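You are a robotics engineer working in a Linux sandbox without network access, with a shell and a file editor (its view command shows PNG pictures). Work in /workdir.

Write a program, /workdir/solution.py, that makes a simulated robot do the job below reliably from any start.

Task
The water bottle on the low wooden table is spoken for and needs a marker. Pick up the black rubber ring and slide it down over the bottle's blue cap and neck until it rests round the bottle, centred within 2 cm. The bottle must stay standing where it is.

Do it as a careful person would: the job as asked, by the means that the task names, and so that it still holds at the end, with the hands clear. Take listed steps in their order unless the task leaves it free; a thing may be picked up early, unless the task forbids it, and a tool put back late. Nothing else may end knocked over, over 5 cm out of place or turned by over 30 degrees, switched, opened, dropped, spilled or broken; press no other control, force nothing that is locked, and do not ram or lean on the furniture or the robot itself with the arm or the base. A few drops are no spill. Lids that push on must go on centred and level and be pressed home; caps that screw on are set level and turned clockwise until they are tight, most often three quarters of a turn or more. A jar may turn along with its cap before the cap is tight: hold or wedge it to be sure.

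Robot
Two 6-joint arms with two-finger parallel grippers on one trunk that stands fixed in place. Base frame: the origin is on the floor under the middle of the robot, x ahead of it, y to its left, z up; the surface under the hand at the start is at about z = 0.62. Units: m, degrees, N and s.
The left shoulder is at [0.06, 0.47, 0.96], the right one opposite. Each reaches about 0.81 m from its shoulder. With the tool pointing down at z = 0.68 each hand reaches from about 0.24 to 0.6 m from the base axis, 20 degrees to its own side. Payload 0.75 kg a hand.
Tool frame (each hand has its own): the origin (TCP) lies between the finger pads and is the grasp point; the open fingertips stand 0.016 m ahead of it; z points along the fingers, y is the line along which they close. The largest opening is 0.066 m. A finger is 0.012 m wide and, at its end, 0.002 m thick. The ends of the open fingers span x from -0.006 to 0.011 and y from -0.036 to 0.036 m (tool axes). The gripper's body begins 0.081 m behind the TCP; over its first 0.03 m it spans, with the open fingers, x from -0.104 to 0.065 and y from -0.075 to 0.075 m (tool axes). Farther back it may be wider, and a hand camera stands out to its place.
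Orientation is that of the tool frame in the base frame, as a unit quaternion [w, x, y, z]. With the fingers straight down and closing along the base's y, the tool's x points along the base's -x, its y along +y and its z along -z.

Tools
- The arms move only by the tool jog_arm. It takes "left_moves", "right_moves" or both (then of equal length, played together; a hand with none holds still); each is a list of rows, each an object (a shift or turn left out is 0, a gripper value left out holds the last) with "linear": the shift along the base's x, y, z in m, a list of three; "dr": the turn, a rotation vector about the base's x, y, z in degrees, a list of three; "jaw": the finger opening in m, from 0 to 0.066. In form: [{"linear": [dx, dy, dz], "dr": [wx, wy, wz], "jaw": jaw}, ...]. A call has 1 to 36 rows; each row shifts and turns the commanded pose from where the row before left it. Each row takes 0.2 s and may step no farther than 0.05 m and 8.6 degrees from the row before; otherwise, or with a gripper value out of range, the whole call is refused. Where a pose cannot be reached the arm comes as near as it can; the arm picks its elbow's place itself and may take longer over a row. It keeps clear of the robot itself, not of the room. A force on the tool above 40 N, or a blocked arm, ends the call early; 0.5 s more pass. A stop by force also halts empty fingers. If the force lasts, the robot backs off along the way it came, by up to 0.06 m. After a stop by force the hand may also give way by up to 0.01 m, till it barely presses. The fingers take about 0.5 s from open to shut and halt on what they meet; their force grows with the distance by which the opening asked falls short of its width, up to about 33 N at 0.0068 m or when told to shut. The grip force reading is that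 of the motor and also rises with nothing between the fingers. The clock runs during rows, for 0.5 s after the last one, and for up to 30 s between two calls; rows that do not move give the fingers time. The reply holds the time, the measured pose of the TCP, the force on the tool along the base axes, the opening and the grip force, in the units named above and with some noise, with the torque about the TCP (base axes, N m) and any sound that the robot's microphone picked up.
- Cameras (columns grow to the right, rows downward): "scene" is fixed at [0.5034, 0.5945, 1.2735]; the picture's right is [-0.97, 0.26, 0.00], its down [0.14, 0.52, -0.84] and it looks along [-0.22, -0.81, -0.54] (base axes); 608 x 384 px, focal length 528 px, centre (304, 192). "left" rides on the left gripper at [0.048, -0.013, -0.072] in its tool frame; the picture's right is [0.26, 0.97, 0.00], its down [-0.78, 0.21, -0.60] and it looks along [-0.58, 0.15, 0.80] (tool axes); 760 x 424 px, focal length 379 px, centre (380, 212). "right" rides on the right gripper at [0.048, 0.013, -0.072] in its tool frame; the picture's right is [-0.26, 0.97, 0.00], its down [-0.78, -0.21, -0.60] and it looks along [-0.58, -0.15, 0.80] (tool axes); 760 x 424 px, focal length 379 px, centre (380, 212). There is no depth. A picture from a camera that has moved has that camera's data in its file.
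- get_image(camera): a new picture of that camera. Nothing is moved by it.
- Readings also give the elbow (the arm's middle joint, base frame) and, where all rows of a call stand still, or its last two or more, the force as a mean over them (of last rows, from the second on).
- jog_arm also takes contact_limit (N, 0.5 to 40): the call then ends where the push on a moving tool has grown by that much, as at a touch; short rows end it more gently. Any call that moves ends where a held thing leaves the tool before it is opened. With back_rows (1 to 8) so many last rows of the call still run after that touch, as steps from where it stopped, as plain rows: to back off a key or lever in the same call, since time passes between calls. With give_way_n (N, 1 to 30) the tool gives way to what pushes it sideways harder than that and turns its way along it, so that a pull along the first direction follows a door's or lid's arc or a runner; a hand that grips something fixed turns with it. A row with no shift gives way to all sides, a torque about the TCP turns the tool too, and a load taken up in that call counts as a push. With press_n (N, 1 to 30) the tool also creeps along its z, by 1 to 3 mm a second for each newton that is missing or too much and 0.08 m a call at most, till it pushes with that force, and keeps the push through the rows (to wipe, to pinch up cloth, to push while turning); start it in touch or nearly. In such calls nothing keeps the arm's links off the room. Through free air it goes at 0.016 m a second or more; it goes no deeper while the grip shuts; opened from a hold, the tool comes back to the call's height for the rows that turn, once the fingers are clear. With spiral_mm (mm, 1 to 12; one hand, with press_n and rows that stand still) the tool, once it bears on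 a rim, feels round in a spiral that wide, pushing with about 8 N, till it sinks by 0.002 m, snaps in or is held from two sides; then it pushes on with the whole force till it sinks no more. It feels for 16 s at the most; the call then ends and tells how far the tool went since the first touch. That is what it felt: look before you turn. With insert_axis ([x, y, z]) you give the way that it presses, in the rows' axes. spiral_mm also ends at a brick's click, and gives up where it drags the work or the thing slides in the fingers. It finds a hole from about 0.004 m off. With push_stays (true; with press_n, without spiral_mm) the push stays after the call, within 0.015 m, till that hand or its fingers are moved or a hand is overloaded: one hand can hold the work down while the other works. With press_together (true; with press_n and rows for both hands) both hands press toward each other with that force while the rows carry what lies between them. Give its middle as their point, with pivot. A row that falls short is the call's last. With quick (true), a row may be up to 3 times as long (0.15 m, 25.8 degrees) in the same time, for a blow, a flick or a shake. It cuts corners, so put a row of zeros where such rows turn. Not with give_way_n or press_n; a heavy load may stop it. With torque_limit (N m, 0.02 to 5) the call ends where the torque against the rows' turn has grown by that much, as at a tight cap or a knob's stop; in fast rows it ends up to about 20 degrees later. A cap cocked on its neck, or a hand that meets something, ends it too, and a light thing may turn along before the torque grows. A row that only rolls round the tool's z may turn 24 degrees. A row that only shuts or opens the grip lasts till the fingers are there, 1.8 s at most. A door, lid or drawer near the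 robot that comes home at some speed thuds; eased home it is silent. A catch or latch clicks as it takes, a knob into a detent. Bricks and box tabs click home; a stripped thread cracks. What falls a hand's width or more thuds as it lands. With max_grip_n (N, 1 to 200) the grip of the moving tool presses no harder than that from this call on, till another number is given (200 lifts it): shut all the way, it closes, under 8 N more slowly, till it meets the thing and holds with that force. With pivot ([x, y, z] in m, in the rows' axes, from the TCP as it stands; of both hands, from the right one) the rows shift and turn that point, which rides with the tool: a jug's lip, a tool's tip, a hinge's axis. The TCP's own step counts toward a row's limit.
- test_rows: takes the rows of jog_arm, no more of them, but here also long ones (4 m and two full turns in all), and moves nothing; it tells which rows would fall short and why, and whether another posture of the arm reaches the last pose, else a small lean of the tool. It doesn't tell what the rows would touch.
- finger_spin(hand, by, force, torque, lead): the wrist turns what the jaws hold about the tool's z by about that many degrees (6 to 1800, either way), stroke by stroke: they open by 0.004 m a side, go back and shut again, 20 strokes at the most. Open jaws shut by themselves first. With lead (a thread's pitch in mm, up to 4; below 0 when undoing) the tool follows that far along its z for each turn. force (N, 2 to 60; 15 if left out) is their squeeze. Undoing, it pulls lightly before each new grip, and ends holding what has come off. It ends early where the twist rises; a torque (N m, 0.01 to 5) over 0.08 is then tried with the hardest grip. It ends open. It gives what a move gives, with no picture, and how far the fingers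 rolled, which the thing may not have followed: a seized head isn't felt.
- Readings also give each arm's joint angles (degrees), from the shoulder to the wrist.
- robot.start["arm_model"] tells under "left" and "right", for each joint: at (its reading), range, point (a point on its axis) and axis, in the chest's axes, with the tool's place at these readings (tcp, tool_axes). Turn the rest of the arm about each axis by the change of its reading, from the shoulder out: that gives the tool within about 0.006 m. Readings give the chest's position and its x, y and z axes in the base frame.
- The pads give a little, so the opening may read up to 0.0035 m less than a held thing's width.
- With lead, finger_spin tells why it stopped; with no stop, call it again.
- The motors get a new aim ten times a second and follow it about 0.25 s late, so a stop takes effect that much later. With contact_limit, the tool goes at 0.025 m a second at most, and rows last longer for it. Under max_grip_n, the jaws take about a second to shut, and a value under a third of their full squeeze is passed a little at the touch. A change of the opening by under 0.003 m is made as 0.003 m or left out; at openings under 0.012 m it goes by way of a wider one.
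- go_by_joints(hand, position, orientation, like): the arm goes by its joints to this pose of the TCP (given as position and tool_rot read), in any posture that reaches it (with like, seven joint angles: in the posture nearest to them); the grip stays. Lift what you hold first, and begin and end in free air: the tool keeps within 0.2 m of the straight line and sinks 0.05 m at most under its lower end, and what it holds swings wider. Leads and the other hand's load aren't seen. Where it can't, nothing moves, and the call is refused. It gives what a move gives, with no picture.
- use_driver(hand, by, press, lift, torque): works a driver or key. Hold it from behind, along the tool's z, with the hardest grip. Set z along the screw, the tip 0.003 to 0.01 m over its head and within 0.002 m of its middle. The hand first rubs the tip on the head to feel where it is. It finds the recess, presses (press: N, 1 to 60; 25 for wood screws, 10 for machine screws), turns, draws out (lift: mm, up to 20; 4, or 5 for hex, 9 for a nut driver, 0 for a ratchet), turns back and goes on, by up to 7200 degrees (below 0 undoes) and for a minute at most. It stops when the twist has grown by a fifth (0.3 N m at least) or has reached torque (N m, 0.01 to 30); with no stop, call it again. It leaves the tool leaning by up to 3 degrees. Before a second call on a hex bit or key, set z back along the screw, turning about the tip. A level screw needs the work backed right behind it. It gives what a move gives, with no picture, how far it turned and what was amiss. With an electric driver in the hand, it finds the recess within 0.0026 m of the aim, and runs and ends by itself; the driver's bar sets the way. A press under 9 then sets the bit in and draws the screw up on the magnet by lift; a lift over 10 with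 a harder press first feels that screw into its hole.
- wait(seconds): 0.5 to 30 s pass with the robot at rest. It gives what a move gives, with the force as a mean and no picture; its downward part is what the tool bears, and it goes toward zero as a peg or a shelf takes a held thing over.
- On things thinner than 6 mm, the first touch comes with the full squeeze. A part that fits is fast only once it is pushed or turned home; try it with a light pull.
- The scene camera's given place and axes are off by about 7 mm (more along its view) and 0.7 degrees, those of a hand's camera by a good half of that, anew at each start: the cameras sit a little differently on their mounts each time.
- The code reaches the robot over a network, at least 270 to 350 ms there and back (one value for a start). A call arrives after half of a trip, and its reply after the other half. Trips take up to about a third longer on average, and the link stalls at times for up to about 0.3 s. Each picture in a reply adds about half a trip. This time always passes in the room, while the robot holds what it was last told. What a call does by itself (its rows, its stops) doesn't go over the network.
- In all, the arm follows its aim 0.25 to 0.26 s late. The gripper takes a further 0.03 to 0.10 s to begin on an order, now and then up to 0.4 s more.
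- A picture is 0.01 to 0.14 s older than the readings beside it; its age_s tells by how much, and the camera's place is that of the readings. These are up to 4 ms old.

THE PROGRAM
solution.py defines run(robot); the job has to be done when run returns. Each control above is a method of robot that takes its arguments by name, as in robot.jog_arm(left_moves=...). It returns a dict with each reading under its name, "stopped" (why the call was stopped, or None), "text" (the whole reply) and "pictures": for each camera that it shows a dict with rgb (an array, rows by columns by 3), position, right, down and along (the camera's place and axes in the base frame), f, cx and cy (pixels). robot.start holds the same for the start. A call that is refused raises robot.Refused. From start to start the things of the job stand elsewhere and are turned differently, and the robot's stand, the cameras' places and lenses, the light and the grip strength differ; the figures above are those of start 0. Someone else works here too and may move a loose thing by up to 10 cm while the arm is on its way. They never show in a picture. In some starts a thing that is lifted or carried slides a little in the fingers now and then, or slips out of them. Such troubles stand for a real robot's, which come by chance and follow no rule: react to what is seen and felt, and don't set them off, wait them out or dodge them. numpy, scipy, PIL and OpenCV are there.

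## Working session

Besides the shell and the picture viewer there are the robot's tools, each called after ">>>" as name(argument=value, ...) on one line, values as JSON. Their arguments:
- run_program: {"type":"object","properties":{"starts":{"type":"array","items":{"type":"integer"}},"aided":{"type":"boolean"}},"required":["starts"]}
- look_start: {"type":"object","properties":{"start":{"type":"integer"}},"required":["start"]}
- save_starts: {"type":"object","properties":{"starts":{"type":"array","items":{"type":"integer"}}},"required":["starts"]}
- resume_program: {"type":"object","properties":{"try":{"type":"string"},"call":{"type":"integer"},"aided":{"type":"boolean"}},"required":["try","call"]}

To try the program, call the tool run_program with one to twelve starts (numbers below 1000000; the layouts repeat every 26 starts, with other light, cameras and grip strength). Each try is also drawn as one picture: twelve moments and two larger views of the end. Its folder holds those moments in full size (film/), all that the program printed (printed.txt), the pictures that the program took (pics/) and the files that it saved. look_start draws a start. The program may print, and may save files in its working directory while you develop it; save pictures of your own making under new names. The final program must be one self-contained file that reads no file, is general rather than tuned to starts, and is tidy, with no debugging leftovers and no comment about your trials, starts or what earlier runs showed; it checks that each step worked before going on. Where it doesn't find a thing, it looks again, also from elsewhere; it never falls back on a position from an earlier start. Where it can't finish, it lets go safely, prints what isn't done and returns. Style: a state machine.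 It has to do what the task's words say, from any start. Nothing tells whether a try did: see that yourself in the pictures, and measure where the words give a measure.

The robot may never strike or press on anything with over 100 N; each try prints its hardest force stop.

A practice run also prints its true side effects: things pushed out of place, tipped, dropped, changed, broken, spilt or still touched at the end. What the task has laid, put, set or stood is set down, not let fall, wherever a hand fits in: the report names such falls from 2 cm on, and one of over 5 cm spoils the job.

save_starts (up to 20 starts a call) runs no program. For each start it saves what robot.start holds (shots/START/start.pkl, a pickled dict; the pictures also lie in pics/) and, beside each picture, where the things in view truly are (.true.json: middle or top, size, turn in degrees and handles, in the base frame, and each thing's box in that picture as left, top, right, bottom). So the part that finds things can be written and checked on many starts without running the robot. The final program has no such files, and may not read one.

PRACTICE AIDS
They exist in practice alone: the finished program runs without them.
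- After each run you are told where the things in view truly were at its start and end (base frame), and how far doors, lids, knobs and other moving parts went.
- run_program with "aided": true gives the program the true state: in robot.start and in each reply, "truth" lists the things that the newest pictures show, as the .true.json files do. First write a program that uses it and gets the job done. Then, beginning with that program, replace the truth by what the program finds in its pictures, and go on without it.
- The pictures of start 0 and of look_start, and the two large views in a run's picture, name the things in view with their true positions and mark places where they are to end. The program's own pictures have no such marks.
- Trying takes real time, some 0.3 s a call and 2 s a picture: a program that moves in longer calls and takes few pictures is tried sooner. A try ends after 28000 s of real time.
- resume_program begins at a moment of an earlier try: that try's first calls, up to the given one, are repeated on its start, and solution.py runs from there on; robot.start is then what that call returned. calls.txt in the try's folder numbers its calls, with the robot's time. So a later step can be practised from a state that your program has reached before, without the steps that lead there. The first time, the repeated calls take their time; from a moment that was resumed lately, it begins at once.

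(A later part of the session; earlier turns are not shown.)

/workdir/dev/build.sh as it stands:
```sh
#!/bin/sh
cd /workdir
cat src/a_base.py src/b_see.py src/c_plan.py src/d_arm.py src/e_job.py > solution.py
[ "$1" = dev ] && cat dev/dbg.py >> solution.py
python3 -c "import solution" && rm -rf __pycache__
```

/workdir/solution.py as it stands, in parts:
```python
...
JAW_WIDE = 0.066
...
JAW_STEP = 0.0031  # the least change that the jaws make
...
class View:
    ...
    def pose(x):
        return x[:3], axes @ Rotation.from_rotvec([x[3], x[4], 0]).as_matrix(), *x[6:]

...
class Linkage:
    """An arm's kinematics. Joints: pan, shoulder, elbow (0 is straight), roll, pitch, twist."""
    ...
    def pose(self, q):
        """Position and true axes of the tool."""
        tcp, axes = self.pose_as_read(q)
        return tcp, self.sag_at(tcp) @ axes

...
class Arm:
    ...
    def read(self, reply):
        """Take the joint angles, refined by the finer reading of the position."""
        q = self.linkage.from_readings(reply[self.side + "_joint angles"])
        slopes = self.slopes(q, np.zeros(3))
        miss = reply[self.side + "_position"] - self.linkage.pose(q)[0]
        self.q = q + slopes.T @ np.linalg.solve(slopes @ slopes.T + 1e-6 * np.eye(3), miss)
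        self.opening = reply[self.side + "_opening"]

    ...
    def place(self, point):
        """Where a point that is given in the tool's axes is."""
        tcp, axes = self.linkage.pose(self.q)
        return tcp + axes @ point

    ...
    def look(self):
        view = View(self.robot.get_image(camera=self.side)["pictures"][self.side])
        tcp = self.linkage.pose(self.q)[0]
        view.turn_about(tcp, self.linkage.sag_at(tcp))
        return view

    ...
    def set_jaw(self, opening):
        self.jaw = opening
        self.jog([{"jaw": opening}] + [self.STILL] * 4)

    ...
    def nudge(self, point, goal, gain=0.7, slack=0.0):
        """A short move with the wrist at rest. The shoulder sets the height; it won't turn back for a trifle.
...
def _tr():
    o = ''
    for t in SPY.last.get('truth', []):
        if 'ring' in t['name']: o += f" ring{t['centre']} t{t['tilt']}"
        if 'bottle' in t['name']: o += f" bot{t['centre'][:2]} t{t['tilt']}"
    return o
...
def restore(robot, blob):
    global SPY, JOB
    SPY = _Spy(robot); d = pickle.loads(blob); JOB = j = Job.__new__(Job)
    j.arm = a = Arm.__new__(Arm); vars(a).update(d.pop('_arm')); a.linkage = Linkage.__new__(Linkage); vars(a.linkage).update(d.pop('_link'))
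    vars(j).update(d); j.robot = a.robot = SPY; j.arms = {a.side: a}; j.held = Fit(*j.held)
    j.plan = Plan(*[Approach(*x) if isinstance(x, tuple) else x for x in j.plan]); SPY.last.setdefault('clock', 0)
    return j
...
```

```bash
cd /workdir; grep -v "   step" runs/032_start5/log.txt | sed -e 's/\[ */[/g; s/  */ /g; s/ bot\[.*//; s/ dq .* F/ F/' | cut -c1-190 | sed -n '/== grip/,$p' | head -120
```

```text
== grip #18 t=27.3 ring[0.381, -0.137, 0.623] t0
 jaw (0.0265,) 0.0255 2.5 ring[0.382, -0.136, 0.623] t0
 ring #20 [-3.46 -16.07 104.03] base [383.74 -133.51 614.87] n [0.03 0.03] sh 0.285 sl 3.4 q 0.94 ring[0.382, -0.136, 0.623] t0
== lift #20 t=30.0 ring[0.382, -0.136, 0.623] t0
 mv #22 r n8 to [363.85 -144.52 676.51] err [1.5 1.93 -0.59] F [9.7, 10.3, -12.1] e1.60 op 25.5
 mv #23 r n13 to [363.77 -149.65 900.82] err [1.6 -2.87 0.82] F [-0.1, -1.4, -11.0] e2.63 op 25.5
 ring #24 [-3.46 -15.99 103.94] base [366.33 -150.88 895.06] n [0.18 0.98] sh 0.285 sl 3.2 q 0.94 ring[0.36, -0.149, 0.902] t1
== set_down #24 t=37.6 ring[0.36, -0.149, 0.902] t1
 mv #25 r n12 to [309.09 -13.33 899.42] err [-0.79 0.49 -0.59] F [-12.3, -20.9, -4.0] e1.49 op 25.5
 mv #27 r n6 to [311.28 -8.54 802.6 ] err [0.59 1.44 2.91] F [3.1, 4.9, 5.3] e1.81 op 25.5
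 mv #29 r n8 to [308.64 -10.38 674.12] err [-2.68 -4.53 -2.99] F [-8.8, -16.4, 7.6] e1.77 op 25.5
 mv #31 r n6 to [309.04 16.14 644.8 ] err [-1.37 -0.8 0.23] F [-10.5, -21.3, 8.4] e1.33 op 25.5
 mv #32 r n3 to [310.49 16.6 628.61] err [0.12 -0.3 0.03] F [-10.3, -18.8, 10.6] e0.71 op 25.5
 mv #33 r n1 to [310.16 16.23 621.6 ] err [0.35 0.58 0.03] F [-12.0, -21.6, 9.9] e0.39 op 25.5
 mv #34 r n1 to [310.46 16.84 620.62] err [0.3 0.43 1.05] F [-9.3, -17.7, 10.2] e0.33 op 25.5
 mv #35 r n1 to [310.45 17.02 620.22] err [0.13 0.3 0.64] F [-10.8, -21.7, 11.5] e0.29 op 25.6
Setback: the right arm was stopped: stopped in row 1 (right hand): the force on the tool passed its limit at 40 N (the readings are from after the stop); the commanded pose is now the measur
== recover #36 t=56.8 ring[0.309, 0.015, 0.623] t0
 jaw (0.05,) 0.0498 0.0 ring[0.305, 0.015, 0.623] t0
 mv #39 r n8 to [312.75 -5.39 672.6 ] err [1.42 0.38 -4.5 ] F [10.8, 20.0, -11.8] e1.68 op 49.8
 mv #40 r n13 to [313.67 -2.83 896.71] err [2.32 3.09 -3.29] F [-0.7, -2.5, -9.4] e1.31 op 49.8
== survey #40 t=65.8 ring[0.305, 0.015, 0.623] t0
== choose #41 t=65.8 ring[0.305, 0.015, 0.623] t0
 plan [301.4 22.91 619.58] [459.71 124.31 845. ] Plan(cost=np.float64(0.2618575907892218), side='left', pick=Approach(cost=np.float64(0.17620487252512426), yaw=np.float64(-31.654631425113358
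== approach #41 t=65.8 ring[0.305, 0.015, 0.623] t0
 mv #42 r n30 to [286.7 -605.38 972.88] err [-3.3 14.98 2.91] F [-10.5, 7.0, -6.3] e1.51 op 49.8
 jaw (0.05,) 0.05 0.0 ring[0.305, 0.015, 0.623] t0
 mv #44 l n31 to [284.48 29.03 893.93] err [-6.5 -0.51 -6.07] F [-9.0, 19.3, -2.1] e1.49 op 50.0
 mv #46 l n6 to [290.73 27.91 802.23] err [-0.09 -1.41 1.15] F [1.2, -3.5, 6.1] e1.76 op 50.0
 mv #48 l n8 to [289.6 32.99 677.63] err [-1.29 3.59 -2.54] F [-7.1, 15.8, 6.8] e1.82 op 50.0
 ring #50 [-9.18 -29.95 155.25] base [303.13 19.67 624.02] n [3.14 0.72] sh -0.000 sl -0.0 q 1.00 ring[0.305, 0.015, 0.623] t0
 sag [3.12 -0.83 0. ]
 offset [7.15 6.12 1.18]
== close_in #50 t=89.0 ring[0.305, 0.015, 0.623] t0
 mv #51 l n5 to [302.4 24.6 645.24] err [-0.92 1.15 -0.06] F [-10.6, 16.8, 7.4] e1.43 op 50.0
 ring #52 [-4.25 -19.75 120.87] base [306.72 18.72 625.47] n [0.53 0.29] sh 0.000 sl 0.0 q 1.00 ring[0.305, 0.015, 0.623] t0
 sag [3.72 -0.83 -0. ]
 mv #53 l n3 to [305.85 20.37 631.73] err [-0.15 -0.02 -0.51] F [-9.5, 13.2, 7.8] e0.97 op 50.0
 ring #54 [-1.11 -16.24 107.3 ] base [306.93 18.68 625.53] n [0.02 0.1 ] sh 0.000 sl 0.0 q 0.96 ring[0.305, 0.015, 0.623] t0
 sag [3.78 -0.75 -0.01]
 mv #55 l n1 to [305.3 21.74 626.75] err [-0.69 1.08 0.14] F [-9.5, 14.9, 10.2] e0.79 op 50.0
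 ring #56 [-2.17 -12.4 103.81] base [306.98 18.65 625.55] n [-0.09 0.14] sh 0.000 sl -0.0 q 0.87 ring[0.305, 0.015, 0.623] t0
 sag [3.77 -0.59 -0.01]
 mv #57 l n1 to [307.12 20.92 625.13] err [0.71 0.53 0.48] F [-9.1, 12.4, 8.3] e0.68 op 50.0
 ring #58 [-1.55 -13.13 101.05] base [306.95 18.56 625.59] n [-0. -0.05] sh 0.000 sl -0.0 q 0.90 ring[0.305, 0.015, 0.623] t0
 sag [3.75 -0.63 -0.01]
 mv #59 l n1 to [307.74 19.19 624.52] err [0.63 -0.55 -0.18] F [-10.6, 18.1, 8.8] e0.58 op 50.0
 ring #60 [-0.11 -14.02 99.72] base [307.13 18.48 625.93] n [0.05 -0.07] sh 0.000 sl 0.0 q 0.91 ring[0.305, 0.015, 0.623] t0
 sag [3.75 -0.71 -0.01]
== grip #60 t=100.1 ring[0.305, 0.015, 0.623] t0
 jaw (0.0265,) 0.0267 1.6 ring[0.305, 0.015, 0.623] t0
 ring #62 [0.19 -13.96 99.75] base [307.27 18.62 625.92] n [0.01 -0. ] sh 0.246 sl 0.1 q 0.81 ring[0.305, 0.015, 0.623] t0
== lift #62 t=102.9 ring[0.305, 0.015, 0.623] t0
 mv #64 l n8 to [297.59 26.65 681.63] err [0.95 -1.03 -2.65] F [8.7, -14.5, -10.8] e1.61 op 26.7
 mv #65 l n12 to [297.5 26.26 900.65] err [0.95 -1.42 0.63] F [-0.6, 0.8, -8.3] e1.26 op 26.7
 ring #66 [0.13 -13.68 99.53] base [296.68 26.04 901.95] n [0.78 -0.07] sh 0.246 sl 0.0 q 0.94 ring[0.297, 0.021, 0.898] t0
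== carry #66 t=110.4 ring[0.297, 0.021, 0.898] t0
 mv #68 l n13 to [464.34 134.57 903.91] err [-0.61 0.04 3.34] F [-20.2, 15.4, -3.2] e0.85 op 26.7
 ring #69 [0.12 -13.66 99.47] base [463.8 135.25 905.42] n [1.04 0.04] sh 0.246 sl 0.1 q 0.94 ring[0.466, 0.132, 0.903] t0
 CAP #69 [-8.99 -36.1 155.3 ] base [459.47 119.84 846.71] n [-0.07 -0.26] sh -0.055 sl -3.1 q 0.42 ring[0.466, 0.132, 0.903] t0
 sag [3.51 -0.83 -0. ]
== lower #69 t=115.2 ring[0.466, 0.132, 0.903] t0
 mv #70 l n7 to [455.17 98.88 888.98] err [0.15 1.09 -0.57] F [-18.0, 16.8, -2.4] e0.61 op 26.7
 ring #71 [0.12 -13.65 99.46] base [454.27 99.36 890.34] n [0.33 0.34] sh 0.246 sl 0.0 q 0.94 ring[0.456, 0.095, 0.888] t1
 CAP #71 [11.93 -53.87 125.14] base [459.66 120.58 846.33] n [0.58 -0.05] sh -0.052 sl -3.0 q 0.54 ring[0.456, 0.095, 0.888] t1
 sag [3.87 -1.29 0.01]
 mv #72 l n4 to [458.82 95.18 872.79] err [-0.36 -1.41 1.5 ] F [-11.2, 9.4, 1.5] e0.57 op 26.7
 ring #73 [0.12 -13.66 99.48] base [458.45 95.56 874.41] n [-0.19 0.33] sh 0.246 sl 0.0 q 0.94 ring[0.46, 0.091, 0.872] t1
 CAP #73 [9.89 -48.48 108.95] base [460.46 120.64 846.76] n [0.62 -0.09] sh -0.056 sl -3.2 q 0.41 ring[0.46, 0.091, 0.872] t1
 sag [4.23 -1.79 0.02]
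== sight #73 t=120.8 ring[0.46, 0.091, 0.872] t1
 mv #74 l n8 to [457.08 146.08 858.8 ] err [0.35 0.35 -1.64] F [19.2, -15.2, -1.6] e1.34 op 26.7
 ring #75 [0.13 -13.66 99.42] base [456.6 146.54 860.38] n [-0.5 -0.05] sh 0.246 sl 0.0 q 0.90 ring[0.458, 0.143, 0.858] t0
 CAP #75 [-4.37 0.68 125.08] base [461.46 120.21 847.45] n [-0. 0.] sh -0.042 sl -2.4 q 0.53 ring[0.458, 0.143, 0.858] t0
 mv #76 l n6 to [459.96 109.98 861.49] err [-0.34 0.73 0.3 ] F [-18.3, 16.5, -2.1] e0.87 op 26.7
 ring #77 [0.13 -13.65 99.44] base [459.25 110.72 863.19] n [-1.03 0.31] sh 0.246 sl 0.0 q 0.85 ring[0.461, 0.107, 0.861] t1
 CAP #77 [4.23 -30.34 107.58] base [460.67 120.61 847.01] n [0. 0.] sh -0.053 sl -3.0 q 0.60 ring[0.461, 0.107, 0.861] t1
 sighted [460.88 120.5 851.43]
== centre #77 t=127.5 ring[0.461, 0.107, 0.861] t1
 mv #78 l n1 to [461.3 115.06 858.8 ] err [-0.46 -1.14 0.25] F [9.3, -9.5, 1.9] e0.89 op 26.7
 mv #79 l n1 to [462.32 118.71 856.2 ] err [0.11 0.96 -1.5 ] F [13.1, -11.7, 1.7] e0.91 op 26.7
 mv #80 l n1 to [462.52 118.91 856.2 ] err [0.05 0.01 0.02] F [2.0, -2.5, -1.9] e0.91 op 26.7
== seat_ring #80 t=132.2 ring[0.463, 0.116, 0.856] t0
 mv #81 l n1 to [462.04 119.27 852.23] err [0.31 -0.31 1.53] F [-11.5, 9.1, 0.6] e0.91 op 26.7
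 mv #82 l n1 to [461.83 119.38 851.82] err [0.01 -0.08 1.13] F [-6.6, 4.0, 2.7] e0.91 op 26.7
 mv #83 l n1 to [461.93 119.29 851.43] err [0.24 -0.22 0.73] F [-1.0, 1.1, 4.0] e0.91 op 26.7
 mv #84 l n1 to [461.13 120.3 849.45] err [-0.6 0.81 -1.28] F [-5.2, 4.8, 2.5] e0.90 op 26.7
 ring #85 [-0.12 -13.43 99.73] base [460.47 120.59 851.16] n [0.26 -0.91] sh 0.246 sl 0.0 q 0.47 ring[0.462, 0.117, 0.85] t0
 mv #86 l n1 to [462.39 119.13 857.91] err [-0.46 0.33 -3.84] F [11.7, -9.0, -4.4] e0.90 op 26.7
== sight #86 t=140.0 ring[0.463, 0.116, 0.858] t1
 mv #87 l n5 to [457.98 143.77 862.4 ] err [0.91 -1.06 1.7 ] F [19.3, -17.1, -1.2] e1.30 op 26.7
 ring #88 [0.1 -13.2 98.6] base [457.31 144.52 865.02] n [-0.57 0.03] sh 0.246 sl 0.0 q 0.91 ring[0.459, 0.141, 0.863] t1
 CAP #88 [-4.76 -3.35 126.39] base [461.35 120.44 847.79] n [-0. 0.] sh -0.039 sl -2.2 q 0.51 ring[0.459, 0.141, 0.863] t1
 mv #89 l n6 to [459.51 110.07 862.5 ] err [-1.19 1.12 2.05] F [-19.1, 17.7, -1.8] e0.83 op 26.7
 ring #90 [0.11 -13.19 98.68] base [458.66 110.59 864.83] n [-0.75 0.01] sh 0.246 sl 0.0 q 0.87 ring[0.46, 0.106, 0.862] t1
 CAP #90 [4.99 -30.56 108.55] base [460.74 120.49 846.92] n [0. -0.] sh -0.074 sl -4.2 q 0.60 ring[0.46, 0.106, 0.862] t1
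 sighted [460.91 120.47 851.47]
== centre #90 t=145.2 ring[0.46, 0.106, 0.862] t1
 mv #91 l n1 to [463.22 115.78 863.43] err [1.2 -0.43 3.28] F [3.9, -4.7, 3.1] e0.82 op 26.7
 mv #92 l n1 to [462.26 118.16 854.36] err [-0.28 -0.23 -2.65] F [2.4, -2.9, 4.7] e0.82 op 26.7
 mv #93 l n1 to [462.7 119.47 853.87] err [0.38 0.43 0.05] F [10.6, -10.0, 2.7] e0.82 op 26.7
 mv #94 l n1 to [462.5 119.57 853.96] err [0.02 0.13 0.25] F [-12.4, 11.0, -3.6] e0.82 op 26.7
== seat_ring #94 t=151.8 ring[0.463, 0.116, 0.854] t0
 mv #95 l n1 to [462.15 119.75 849.58] err [0.21 -0.33 -0.53] F [-14.3, 12.1, 0.2] e0.82 op 26.7
 ring #96 [-0.02 -13.21 98.98] base [461.37 120.42 851.86] n [0.79 -1.31] sh 0.246 sl 0.0 q 0.47 ring[0.463, 0.117, 0.85] t0
 RELEASE miss [0.44 -0.26 0.47] seatings 2 q [-40.57 57.48 44.05 -2.03 83.06 43.8 ]
== release #96 t=153.2 ring[0.463, 0.117, 0.85] t0
 jaw (0.0298,) 0.0301 0.7 ring[0.463, 0.117, 0.85] t0
 jaw (0.0332,) 0.0332 0.3 ring[0.463, 0.117, 0.849] t1
 jaw (0.0363,) 0.0363 0.0 ring[0.463, 0.118, 0.848] t11
 jaw (0.0394,) 0.0393 0.0 ring[0.463, 0.118, 0.848] t11
 jaw (0.066,) 0.0659 0.0 ring[0.463, 0.118, 0.848] t11
== verify #101 t=163.4 ring[0.463, 0.118, 0.848] t11
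 mv #102 l n5 to [460.84 120.64 867.5 ] err [-0.54 0.24 -4.58] F [5.2, -3.2, -6.0] e0.72 op 65.9
 SEATED [0.18 1.57 -2.92] in tool [1.34 0.39 3.02] normal [28.2 -17.11] q 0.84 ring[0.463, 0.118, 0.848] t11
The ring rests on the cap, 2 mm off the bottle's axis and 35 degrees off level. Its hole is narrower than the cap, so it has not gone down the neck.
== withdraw #104 t=167.6 ring[0.463, 0.118, 0.848] t11
 mv #105 l n5 to [461.58 120.6 901.5 ] err [0.68 0.01 1.51] F [0.0, 1.6, -7.7] e0.52 op 65.9
 mv #106 l n27 to [286.95 620.33 975.46] err [-3.2 0.04 5.5 ] F [-7.6, -7.3, -3.7] e1.60 op 65.9
end 107 177.9 ring[0.463, 0.118, 0.848] t11
```

```bash
cd /workdir; for r in 032_start14 032_start12; do echo; grep -v "   step\|   mv" runs/$r/log.txt | sed -e 's/\[ */[/g; s/  */ /g; s/ bot\[.*//; s/ dq .* F/ F/' | cut -c1-190 | sed -n '/== grip/,$p' | head -70; done
```

```text
== grip #28 t=45.3 ring[0.307, -0.035, 0.623] t0
 jaw (0.0265,) 0.0257 2.9 ring[0.305, -0.036, 0.623] t0
 ring #30 [1.63 -14.16 94.33] base [310.07 -23.57 623.7 ] n [0.01 0.1 ] sh 0.272 sl 0.2 q 0.72 ring[0.305, -0.036, 0.623] t0
== lift #30 t=48.5 ring[0.305, -0.036, 0.623] t0
 ring #34 [1.67 -13.82 93.63] base [315.85 6.13 905.96] n [-0.06 -0.84] sh 0.272 sl -1.8 q 0.93 ring[0.313, -0.005, 0.904] t1
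== carry #34 t=56.0 ring[0.313, -0.005, 0.904] t1
 ring #37 [1.69 -13.82 93.65] base [476.33 128.06 903.22] n [-1.06 0.28] sh 0.272 sl -2.1 q 0.91 ring[0.478, 0.119, 0.902] t1
 CAP #37 [-2.73 -43.76 148.86] base [496.06 110.04 846.2 ] n [-0.46 0.07] sh 0.212 sl 12.2 q 0.53 ring[0.478, 0.119, 0.902] t1
 sag [1.21 -2.24 0. ]
== lower #37 t=60.8 ring[0.478, 0.119, 0.902] t1
 ring #39 [1.68 -13.83 93.63] base [491.34 102.33 889.4 ] n [0.2 -0.1] sh 0.272 sl -2.1 q 0.93 ring[0.493, 0.093, 0.888] t0
 CAP #39 [12.63 -46.82 119.58] base [494.28 109.95 846.8 ] n [0.26 -0.37] sh 0.209 sl 12.0 q 0.62 ring[0.493, 0.093, 0.888] t0
 sag [1.1 -2.67 0.01]
 ring #41 [1.68 -13.82 93.6 ] base [501.38 97.41 873.3 ] n [-0.24 0.5 ] sh 0.272 sl -2.1 q 0.93 ring[0.502, 0.088, 0.872] t1
 CAP #41 [11.62 -41.14 100.91] base [494.61 109.38 846.66] n [0.2 -0.13] sh 0.215 sl 12.3 q 0.46 ring[0.502, 0.088, 0.872] t1
 sag [1.13 -2.91 0.01]
== sight #41 t=66.2 ring[0.502, 0.088, 0.872] t1
 ring #43 [1.67 -13.82 93.59] base [468.93 127.31 861.7 ] n [-0.2 0.29] sh 0.272 sl -2.1 q 0.87 ring[0.47, 0.118, 0.86] t0
 CAP #43 [-0.72 -6.04 127.14] base [495.82 111.24 847.17] n [-0. 0.] sh 0.210 sl 12.0 q 0.49 ring[0.47, 0.118, 0.86] t0
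 ring #45 [1.69 -13.85 93.7 ] base [494.82 107.8 862.59] n [-0.23 0.61] sh 0.272 sl -2.1 q 0.91 ring[0.496, 0.099, 0.861] t1
 CAP #45 [4.68 -26.4 102.85] base [495.07 109.7 846.89] n [-0. 0.] sh 0.208 sl 11.9 q 0.57 ring[0.496, 0.099, 0.861] t1
 sighted [495.09 109.75 851.2 ]
== centre #45 t=72.5 ring[0.496, 0.099, 0.861] t1
== seat_ring #49 t=78.2 ring[0.497, 0.1, 0.856] t0
 ring #51 [1.69 -13.86 93.73] base [496.15 109.43 852.7 ] n [0.2 0.17] sh 0.272 sl -2.1 q 0.69 ring[0.497, 0.1, 0.851] t0
== sight #52 t=82.2 ring[0.498, 0.1, 0.855] t0
 ring #55 [1.68 -13.82 93.59] base [467.92 127.34 865.21] n [-0.02 0.49] sh 0.272 sl -2.1 q 0.88 ring[0.469, 0.118, 0.864] t0
 CAP #55 [-0.32 -8.16 129.7 ] base [495.6 111.34 847.37] n [-0. 0.] sh 0.213 sl 12.2 q 0.45 ring[0.469, 0.118, 0.864] t0
 ring #57 [1.68 -13.84 93.61] base [495.94 107.97 860.55] n [0.17 0.41] sh 0.272 sl -2.1 q 0.93 ring[0.497, 0.099, 0.859] t0
 CAP #57 [3.86 -25.29 100.63] base [494.9 109.74 847.1 ] n [0. 0.] sh 0.200 sl 11.5 q 0.57 ring[0.497, 0.099, 0.859] t0
 sighted [494.94 109.83 851.42]
== centre #57 t=88.9 ring[0.497, 0.099, 0.859] t0
== seat_ring #62 t=95.8 ring[0.497, 0.1, 0.853] t0
 ring #64 [1.69 -13.85 93.54] base [494.51 110.16 852.26] n [0.88 -0.3 ] sh 0.272 sl -2.1 q 0.69 ring[0.496, 0.101, 0.85] t1
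== sight #65 t=99.8 ring[0.497, 0.1, 0.857] t0
 ring #68 [1.68 -13.82 93.58] base [467.74 127.77 862.87] n [0.35 0.07] sh 0.272 sl -2.1 q 0.87 ring[0.469, 0.119, 0.861] t0
 CAP #68 [-0.88 -5.67 128.88] base [495.95 111.07 847.23] n [-0. 0.] sh 0.213 sl 12.2 q 0.48 ring[0.469, 0.119, 0.861] t0
 ring #70 [1.67 -13.83 93.59] base [495.23 106. 863.03] n [0.39 0.11] sh 0.272 sl -2.1 q 0.91 ring[0.497, 0.097, 0.861] t0
 CAP #70 [5.82 -27.19 102.12] base [494.84 109.48 847.03] n [0. -0.] sh 0.203 sl 11.7 q 0.59 ring[0.497, 0.097, 0.861] t0
 sighted [494.92 109.59 851.34]
== centre #70 t=106.5 ring[0.497, 0.097, 0.861] t0
== seat_ring #78 t=117.4 ring[0.497, 0.101, 0.854] t1
 ring #80 [1.69 -13.78 93.19] base [494.81 110.32 852.25] n [1.48 -0.74] sh 0.272 sl -2.1 q 0.63 ring[0.496, 0.101, 0.85] t1
 RELEASE miss [-0.05 0.33 0.81] seatings 3 q [-39.16 53.06 53.27 -1.39 62.95 -0.7 ]
== release #80 t=118.8 ring[0.496, 0.101, 0.85] t1
 jaw (0.029599999999999998,) 0.0301 1.4 ring[0.496, 0.101, 0.85] t1
 jaw (0.0332,) 0.0332 0.5 ring[0.496, 0.101, 0.85] t0
 jaw (0.0363,) 0.0363 0.1 ring[0.498, 0.104, 0.847] t22
 jaw (0.0394,) 0.0391 0.0 ring[0.498, 0.104, 0.847] t22
 jaw (0.066,) 0.066 0.1 ring[0.498, 0.104, 0.847] t22
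== verify #85 t=128.8 ring[0.498, 0.104, 0.847] t22
 SEATED [2.1 2.16 -3.65] in tool [0.5 3.03 3.6 ] normal [4.76 20.4 ] q 0.69 ring[0.498, 0.104, 0.847] t22
The ring rests on the cap, 3 mm off the bottle's axis and 21 degrees off level. Its hole is narrower than the cap, so it has not gone down the neck.
== withdraw #88 t=133.1 ring[0.498, 0.104, 0.847] t22
end 91 142.3 ring[0.498, 0.104, 0.847] t22

== grip #20 t=30.3 ring[0.4, 0.089, 0.623] t0
 jaw (0.0265,) 0.025 2.0 ring[0.401, 0.088, 0.623] t0
 ring #22 [1.98 -16.95 97.31] base [396.75 87.15 620.7 ] n [-0. 0.01] sh 0.293 sl 2.6 q 0.91 ring[0.401, 0.088, 0.623] t0
== lift #22 t=33.1 ring[0.401, 0.088, 0.623] t0
 ring #26 [1.94 -16.87 97.14] base [379.04 92.22 902.76] n [-0.14 -0.56] sh 0.293 sl 3.0 q 0.94 ring[0.382, 0.094, 0.905] t1
== carry #26 t=40.5 ring[0.382, 0.094, 0.905] t1
 ring #29 [1.95 -16.9 97.27] base [313.43 193.38 907.25] n [-0.79 1.28] sh 0.293 sl 3.0 q 0.96 ring[0.314, 0.193, 0.909] t2
 CAP #29 [-3.65 -46.67 156.38] base [322.16 179.05 842.98] n [-0.82 -0.31] sh -0.208 sl -11.9 q 0.54 ring[0.314, 0.193, 0.909] t2
 sag [-3.66 1.17 0. ]
== lower #29 t=44.1 ring[0.314, 0.193, 0.909] t2
 ring #32 [1.95 -16.91 97.33] base [329.57 158.68 887.6 ] n [0.06 -0.09] sh 0.293 sl 3.1 q 0.95 ring[0.331, 0.159, 0.89] t0
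 CAP #32 [18.38 -56.64 122.47] base [325.16 180.41 843. ] n [0.36 0.18] sh 0.420 sl 24.0 q 0.41 ring[0.331, 0.159, 0.89] t0
 sag [-3.27 1.07 0. ]
 ring #34 [1.95 -16.93 97.37] base [338.24 161.81 869.46] n [-0.04 0.08] sh 0.293 sl 2.9 q 0.94 ring[0.339, 0.162, 0.872] t1
 CAP #34 [12.27 -50.43 104.58] base [325.29 181.9 842.82] n [0.06 -0.71] sh 0.415 sl 23.8 q 0.31 ring[0.339, 0.162, 0.872] t1
 sag [-3.71 0.51 -0.02]
== sight #34 t=51.1 ring[0.339, 0.162, 0.872] t1
 ring #36 [1.97 -16.93 97.4 ] base [306.49 197.54 858.92] n [-0.31 1.07] sh 0.293 sl 2.9 q 0.91 ring[0.308, 0.197, 0.861] t0
 CAP #36 [-6.65 -9.04 123.07] base [320.34 177.83 844.26] n [0. 0.] sh -0.212 sl -12.2 q 0.38 ring[0.308, 0.197, 0.861] t0
 ring #39 [1.95 -16.92 97.37] base [325. 169.04 859.4 ] n [-0.15 0.83] sh 0.293 sl 2.9 q 0.90 ring[0.326, 0.169, 0.861] t1
 CAP #39 [10.86 -31.92 105.62] base [324.2 179.71 843.33] n [0. -0.] sh -0.211 sl -12.1 q 0.58 ring[0.326, 0.169, 0.861] t1
 sighted [323.13 179.19 847.89]
== centre #39 t=59.0 ring[0.326, 0.169, 0.861] t1
== seat_ring #52 t=76.6 ring[0.325, 0.177, 0.857] t2
 ring #54 [2.12 -16.89 96.43] base [323.09 178.54 848.48] n [1.13 -0.59] sh 0.293 sl 2.9 q 0.44 ring[0.325, 0.178, 0.85] t2
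== sight #55 t=80.5 ring[0.327, 0.176, 0.863] t1
 ring #57 [1.97 -16.91 97.37] base [305.33 195.88 860.34] n [-0.27 0.94] sh 0.293 sl 2.9 q 0.91 ring[0.306, 0.196, 0.862] t0
 CAP #57 [-5.11 -9.68 124.31] base [320.45 177.47 844.19] n [0. 0.] sh -0.217 sl -12.4 q 0.39 ring[0.306, 0.196, 0.862] t0
 ring #60 [1.96 -16.92 97.41] base [324.79 168.51 860.23] n [-0.15 0.63] sh 0.293 sl 2.9 q 0.91 ring[0.326, 0.169, 0.862] t1
 CAP #60 [11.43 -32.62 106.33] base [324.06 179.74 843.22] n [0. 0.] sh -0.223 sl -12.8 q 0.59 ring[0.326, 0.169, 0.862] t1
 sighted [323.03 179.09 847.8 ]
== centre #60 t=87.0 ring[0.326, 0.169, 0.862] t1
== seat_ring #63 t=91.8 ring[0.325, 0.178, 0.857] t2
 ring #65 [1.99 -16.94 97.48] base [323.16 179.06 848.87] n [1.13 -0.79] sh 0.293 sl 2.9 q 0.53 ring[0.324, 0.179, 0.851] t2
 RELEASE miss [0.14 0.13 0.88] seatings 2 q [-49.4 28.45 95.07 3.8 55.46 -5. ]
== release #65 t=93.1 ring[0.324, 0.179, 0.851] t2
 jaw (0.029599999999999998,) 0.0295 0.8 ring[0.324, 0.179, 0.85] t0
 jaw (0.0327,) 0.0326 0.6 ring[0.324, 0.179, 0.85] t0
 jaw (0.0358,) 0.0355 0.1 ring[0.324, 0.178, 0.847] t18
 jaw (0.0389,) 0.0386 0.0 ring[0.324, 0.178, 0.847] t18
 jaw (0.066,) 0.0655 0.0 ring[0.324, 0.178, 0.847] t18
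== verify #70 t=103.1 ring[0.324, 0.178, 0.847] t18
 SEATED [-0.09 -2.16 -2.99] in tool [-1.5 -1.53 3. ] normal [-11.31 -11.72] q 0.78 ring[0.324, 0.178, 0.847] t18
The ring rests on the cap, 2 mm off the bottle's axis and 17 degrees off level. Its hole is narrower than the cap, so it has not gone down the neck.
== withdraw #73 t=107.1 ring[0.324, 0.178, 0.847] t18
end 76 115.8 ring[0.324, 0.178, 0.847] t18
```

```bash
cd /workdir; ls runs/03[0-2]*/state_*.pkl | tr '\n' ' '; cat > dev/rel.py <<'E'
import sys,glob,base64,subprocess
subprocess.run('sh dev/build.sh dev; rm -f log.txt',shell=True)
blobs={f:base64.b64encode(open(f,'rb').read()).decode() for f in sys.argv[2:]}
open('solution.py','a').write(f'''
import base64
BLOBS={blobs!r}
def run(robot):
    def dist(b):
        d=pickle.loads(base64.b64decode(b)); s=d['_arm']['side']; L=Linkage.__new__(Linkage); vars(L).update(d['_link'])
        return np.linalg.norm(L.pose(d['_arm']['q'])[0]-robot.start[s+'_position'])
    k=min(BLOBS,key=lambda k:dist(BLOBS[k])); j=restore(robot,base64.b64decode(BLOBS[k])); a=j.arm
    def say(t): _print(t,f'op {{a.opening*1000:.1f}}',(a.place(j.held_at)-seat)*1000,_tr()[:40])
    def down(d):
        z=a.place(j.held_at)[2]-d
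        for _ in range(4):
            if a.place(j.held_at)[2]>z+0.0005: a.nudge(j.held_at,np.append(seat[:2],z),gain=0)
    def step(): a.set_jaw(max(a.jaw,a.opening)+JAW_STEP)
    seat=j.seat.copy(); j.held=None
'''+''.join('    '+l+'\n' for l in open(sys.argv[1]).read().split('\n'))+'''
    a.set_jaw(JAW_WIDE); a.look(); _print(k,'END',_tr())
''')
E
cat > dev/v1.txt <<'E'
step(); step(); a.look(); say('two')
down(0.002); a.look(); say('down')
step(); a.look(); say('three')
step()
E
S="runs/032_start14/state_80.pkl runs/032_start12/state_65.pkl runs/031_start20/state_133.pkl $(ls runs/032_start1/state*.pkl runs/031_start22/state*.pkl runs/031_start17/state*.pkl runs/031_start18/state*.pkl runs/032_start5/state*.pkl)"; echo; echo $S > dev/states.txt; cat dev/states.txt; python3 dev/rel.py dev/v1.txt $S; python3 -m py_compile solution.py
```

```text
runs/030_start10/state_140.pkl runs/030_start12/state_46.pkl runs/030_start14/state_64.pkl runs/030_start15/state_95.pkl runs/030_start16/state_149.pkl runs/030_start3/state_96.pkl runs/030_start4/state_70.pkl runs/030_start7/state_60.pkl runs/031_start17/state_115.pkl runs/031_start18/state_54.pkl runs/031_start19/state_244.pkl runs/031_start20/state_133.pkl runs/031_start21/state_67.pkl runs/031_start22/state_94.pkl runs/031_start23/state_71.pkl runs/031_start24/state_163.pkl runs/031_start25/state_114.pkl runs/032_start1/state_57.pkl runs/032_start12/state_65.pkl runs/032_start14/state_80.pkl runs/032_start17/state_90.pkl runs/032_start18/state_49.pkl runs/032_start19/state_64.pkl runs/032_start20/state_42.pkl runs/032_start22/state_90.pkl runs/032_start5/state_96.pkl runs/032_start6/state_79.pkl 
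runs/032_start14/state_80.pkl runs/032_start12/state_65.pkl runs/031_start20/state_133.pkl runs/031_start17/state_115.pkl runs/031_start18/state_54.pkl runs/031_start22/state_94.pkl runs/032_start1/state_57.pkl runs/032_start5/state_96.pkl
```

>>> resume_program(try="032_start14", call=80, aided=true)

```text
start 14: the program ran to its end; ended at 136 s after 13 calls; force stops 0; side effects: none; picture: runs/033_start14/film.png
truly, at the start (base frame, m): rubber sealing ring middle [0.307, -0.035, 0.623], turned -121.0 degrees; water bottle middle [0.496, 0.101, 0.733], turned 123.0 degrees
truly, at the end (base frame, m): rubber sealing ring middle [0.511, 0.096, 0.835], turned -97.0 degrees; water bottle middle [0.496, 0.101, 0.733], turned 124.0 degrees; copper washer middle [0.46, -0.131, 0.622], turned 90.0 degrees
two op 33.2 [-0.69  0.99  0.54]  ring[0.496, 0.101, 0.849] t0 bot[0.496,
down op 33.2 [ 0.38  0.34 -0.9 ]  ring[0.497, 0.101, 0.849] t0 bot[0.496,
three op 36.3 [ 0.53  0.84 -2.08]  ring[0.501, 0.099, 0.847] t37 bot[0.496
runs/032_start14/state_80.pkl END  ring[0.511, 0.096, 0.835] t78 bot[0.496, 0.101] t0
```

>>> resume_program(try="032_start12", call=65, aided=true)

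```text
start 12: the program ran to its end; ended at 107 s after 11 calls; force stops 0; side effects: none; picture: runs/034_start12/film.png
truly, at the start (base frame, m): rubber sealing ring middle [0.4, 0.089, 0.623], turned 18.0 degrees; water bottle middle [0.324, 0.18, 0.733], turned 28.0 degrees; copper washer middle [0.462, -0.2, 0.622], turned 90.0 degrees
truly, at the end (base frame, m): rubber sealing ring middle [0.323, 0.18, 0.849], turned -6.0 degrees; water bottle middle [0.324, 0.18, 0.733], turned 28.0 degrees
two op 32.6 [-0.19  0.56  0.3 ]  ring[0.324, 0.179, 0.85] t0 bot[0.324, 
down op 32.6 [-0.96  0.96 -2.74]  ring[0.324, 0.179, 0.85] t0 bot[0.324, 
three op 35.8 [-1.06  0.96 -2.84]  ring[0.323, 0.18, 0.849] t3 bot[0.324, 
runs/032_start12/state_65.pkl END  ring[0.323, 0.18, 0.849] t4 bot[0.324, 0.18] t0
```

>>> resume_program(try="031_start20", call=133, aided=true)

```text
start 20: the program ran to its end; ended at 191 s after 13 calls; force stops 0; side effects: none; picture: runs/035_start20/film.png
truly, at the start (base frame, m): rubber sealing ring middle [0.288, 0.015, 0.623], turned -98.0 degrees; water bottle middle [0.499, 0.095, 0.733], turned 108.0 degrees; copper washer middle [0.374, -0.25, 0.622], turned 90.0 degrees
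truly, at the end (base frame, m): rubber sealing ring middle [0.488, 0.101, 0.84], turned -15.0 degrees; water bottle middle [0.499, 0.095, 0.733], turned 108.0 degrees
two op 32.5 [ 0.02 -0.12 -1.23]  ring[0.497, 0.096, 0.849] t4 bot[0.499,
down op 32.5 [-0.39  0.14 -3.33]  ring[0.497, 0.096, 0.849] t9 bot[0.499,
three op 35.3 [-1.53  0.58 -5.51]  ring[0.493, 0.099, 0.845] t48 bot[0.499
runs/031_start20/state_133.pkl END  ring[0.488, 0.101, 0.84] t66 bot[0.499, 0.095] t0
```

>>> resume_program(try="031_start18", call=54, aided=true)

```text
start 18: the program ran to its end; ended at 91 s after 12 calls; force stops 0; side effects: none; picture: runs/036_start18/film.png
truly, at the start (base frame, m): rubber sealing ring middle [0.384, 0.006, 0.623], turned -58.0 degrees; water bottle middle [0.557, 0.182, 0.733], turned 25.0 degrees; copper washer middle [0.46, -0.211, 0.622], turned 90.0 degrees
truly, at the end (base frame, m): rubber sealing ring middle [0.559, 0.181, 0.848], turned -30.0 degrees; water bottle middle [0.557, 0.182, 0.733], turned 25.0 degrees
two op 32.9 [ 0.19 -0.3   1.19]  ring[0.558, 0.182, 0.85] t0 bot[0.557, 
down op 32.9 [ 0.07  0.01 -0.59]  ring[0.558, 0.182, 0.85] t3 bot[0.557, 
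three op 36.0 [-0.36  0.03 -2.37]  ring[0.559, 0.181, 0.849] t10 bot[0.557
runs/031_start18/state_54.pkl END  ring[0.559, 0.181, 0.848] t15 bot[0.557, 0.182] t0
```

>>> resume_program(try="031_start22", call=94, aided=true)

```text
start 22: the program ran to its end; ended at 151 s after 13 calls; force stops 0; side effects: left bottle is still touched; picture: runs/037_start22/film.png
truly, at the start (base frame, m): rubber sealing ring middle [0.38, 0.047, 0.623], turned -119.0 degrees; water bottle middle [0.474, 0.005, 0.733], turned 8.0 degrees; copper washer middle [0.446, 0.3, 0.622], turned -90.0 degrees
truly, at the end (base frame, m): rubber sealing ring middle [0.46, 0.001, 0.849], turned 158.0 degrees; water bottle middle [0.465, 0.001, 0.736], turned 8.0 degrees; copper washer middle [0.446, 0.3, 0.622], turned -90.0 degrees; napkin middle [0.351, -0.8, 0.622], its own corners [[0.221, -0.739, 0.621], [0.223, -0.745, 0.622], [0.229, -0.741, 0.623], [0.231, -0.737, 0.624]], 26% lying open
two op 32.4 [0.76 0.7  0.85]  ring[0.476, 0.007, 0.848] t21 bot[0.473
down op 32.4 [2.01 0.89 0.98]  ring[0.477, 0.007, 0.847] t22 bot[0.473
three op 35.2 [1.9  0.78 0.98]  ring[0.475, 0.006, 0.848] t21 bot[0.473
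runs/031_start22/state_94.pkl END  ring[0.46, 0.001, 0.849] t17 bot[0.465, 0.001] t5
```

>>> resume_program(try="032_start1", call=57, aided=true)

```text
start 1: the program ran to its end; ended at 96 s after 12 calls; force stops 0; side effects: none; picture: runs/038_start1/film.png
truly, at the start (base frame, m): rubber sealing ring middle [0.355, -0.058, 0.623], turned 73.0 degrees; water bottle middle [0.524, 0.057, 0.733], turned 72.0 degrees
truly, at the end (base frame, m): rubber sealing ring middle [0.526, 0.055, 0.848], turned 92.0 degrees; water bottle middle [0.524, 0.057, 0.733], turned 72.0 degrees; copper washer middle [0.446, -0.3, 0.622], turned 90.0 degrees
two op 32.7 [-0.23  0.14 -0.68]  ring[0.524, 0.057, 0.85] t0 bot[0.524, 
down op 32.7 [ 0.17 -0.35 -2.67]  ring[0.524, 0.057, 0.849] t0 bot[0.524,
three op 35.7 [ 0.04  0.17 -4.18]  ring[0.526, 0.055, 0.848] t14 bot[0.524
runs/032_start1/state_57.pkl END  ring[0.526, 0.055, 0.848] t16 bot[0.524, 0.057] t0
```

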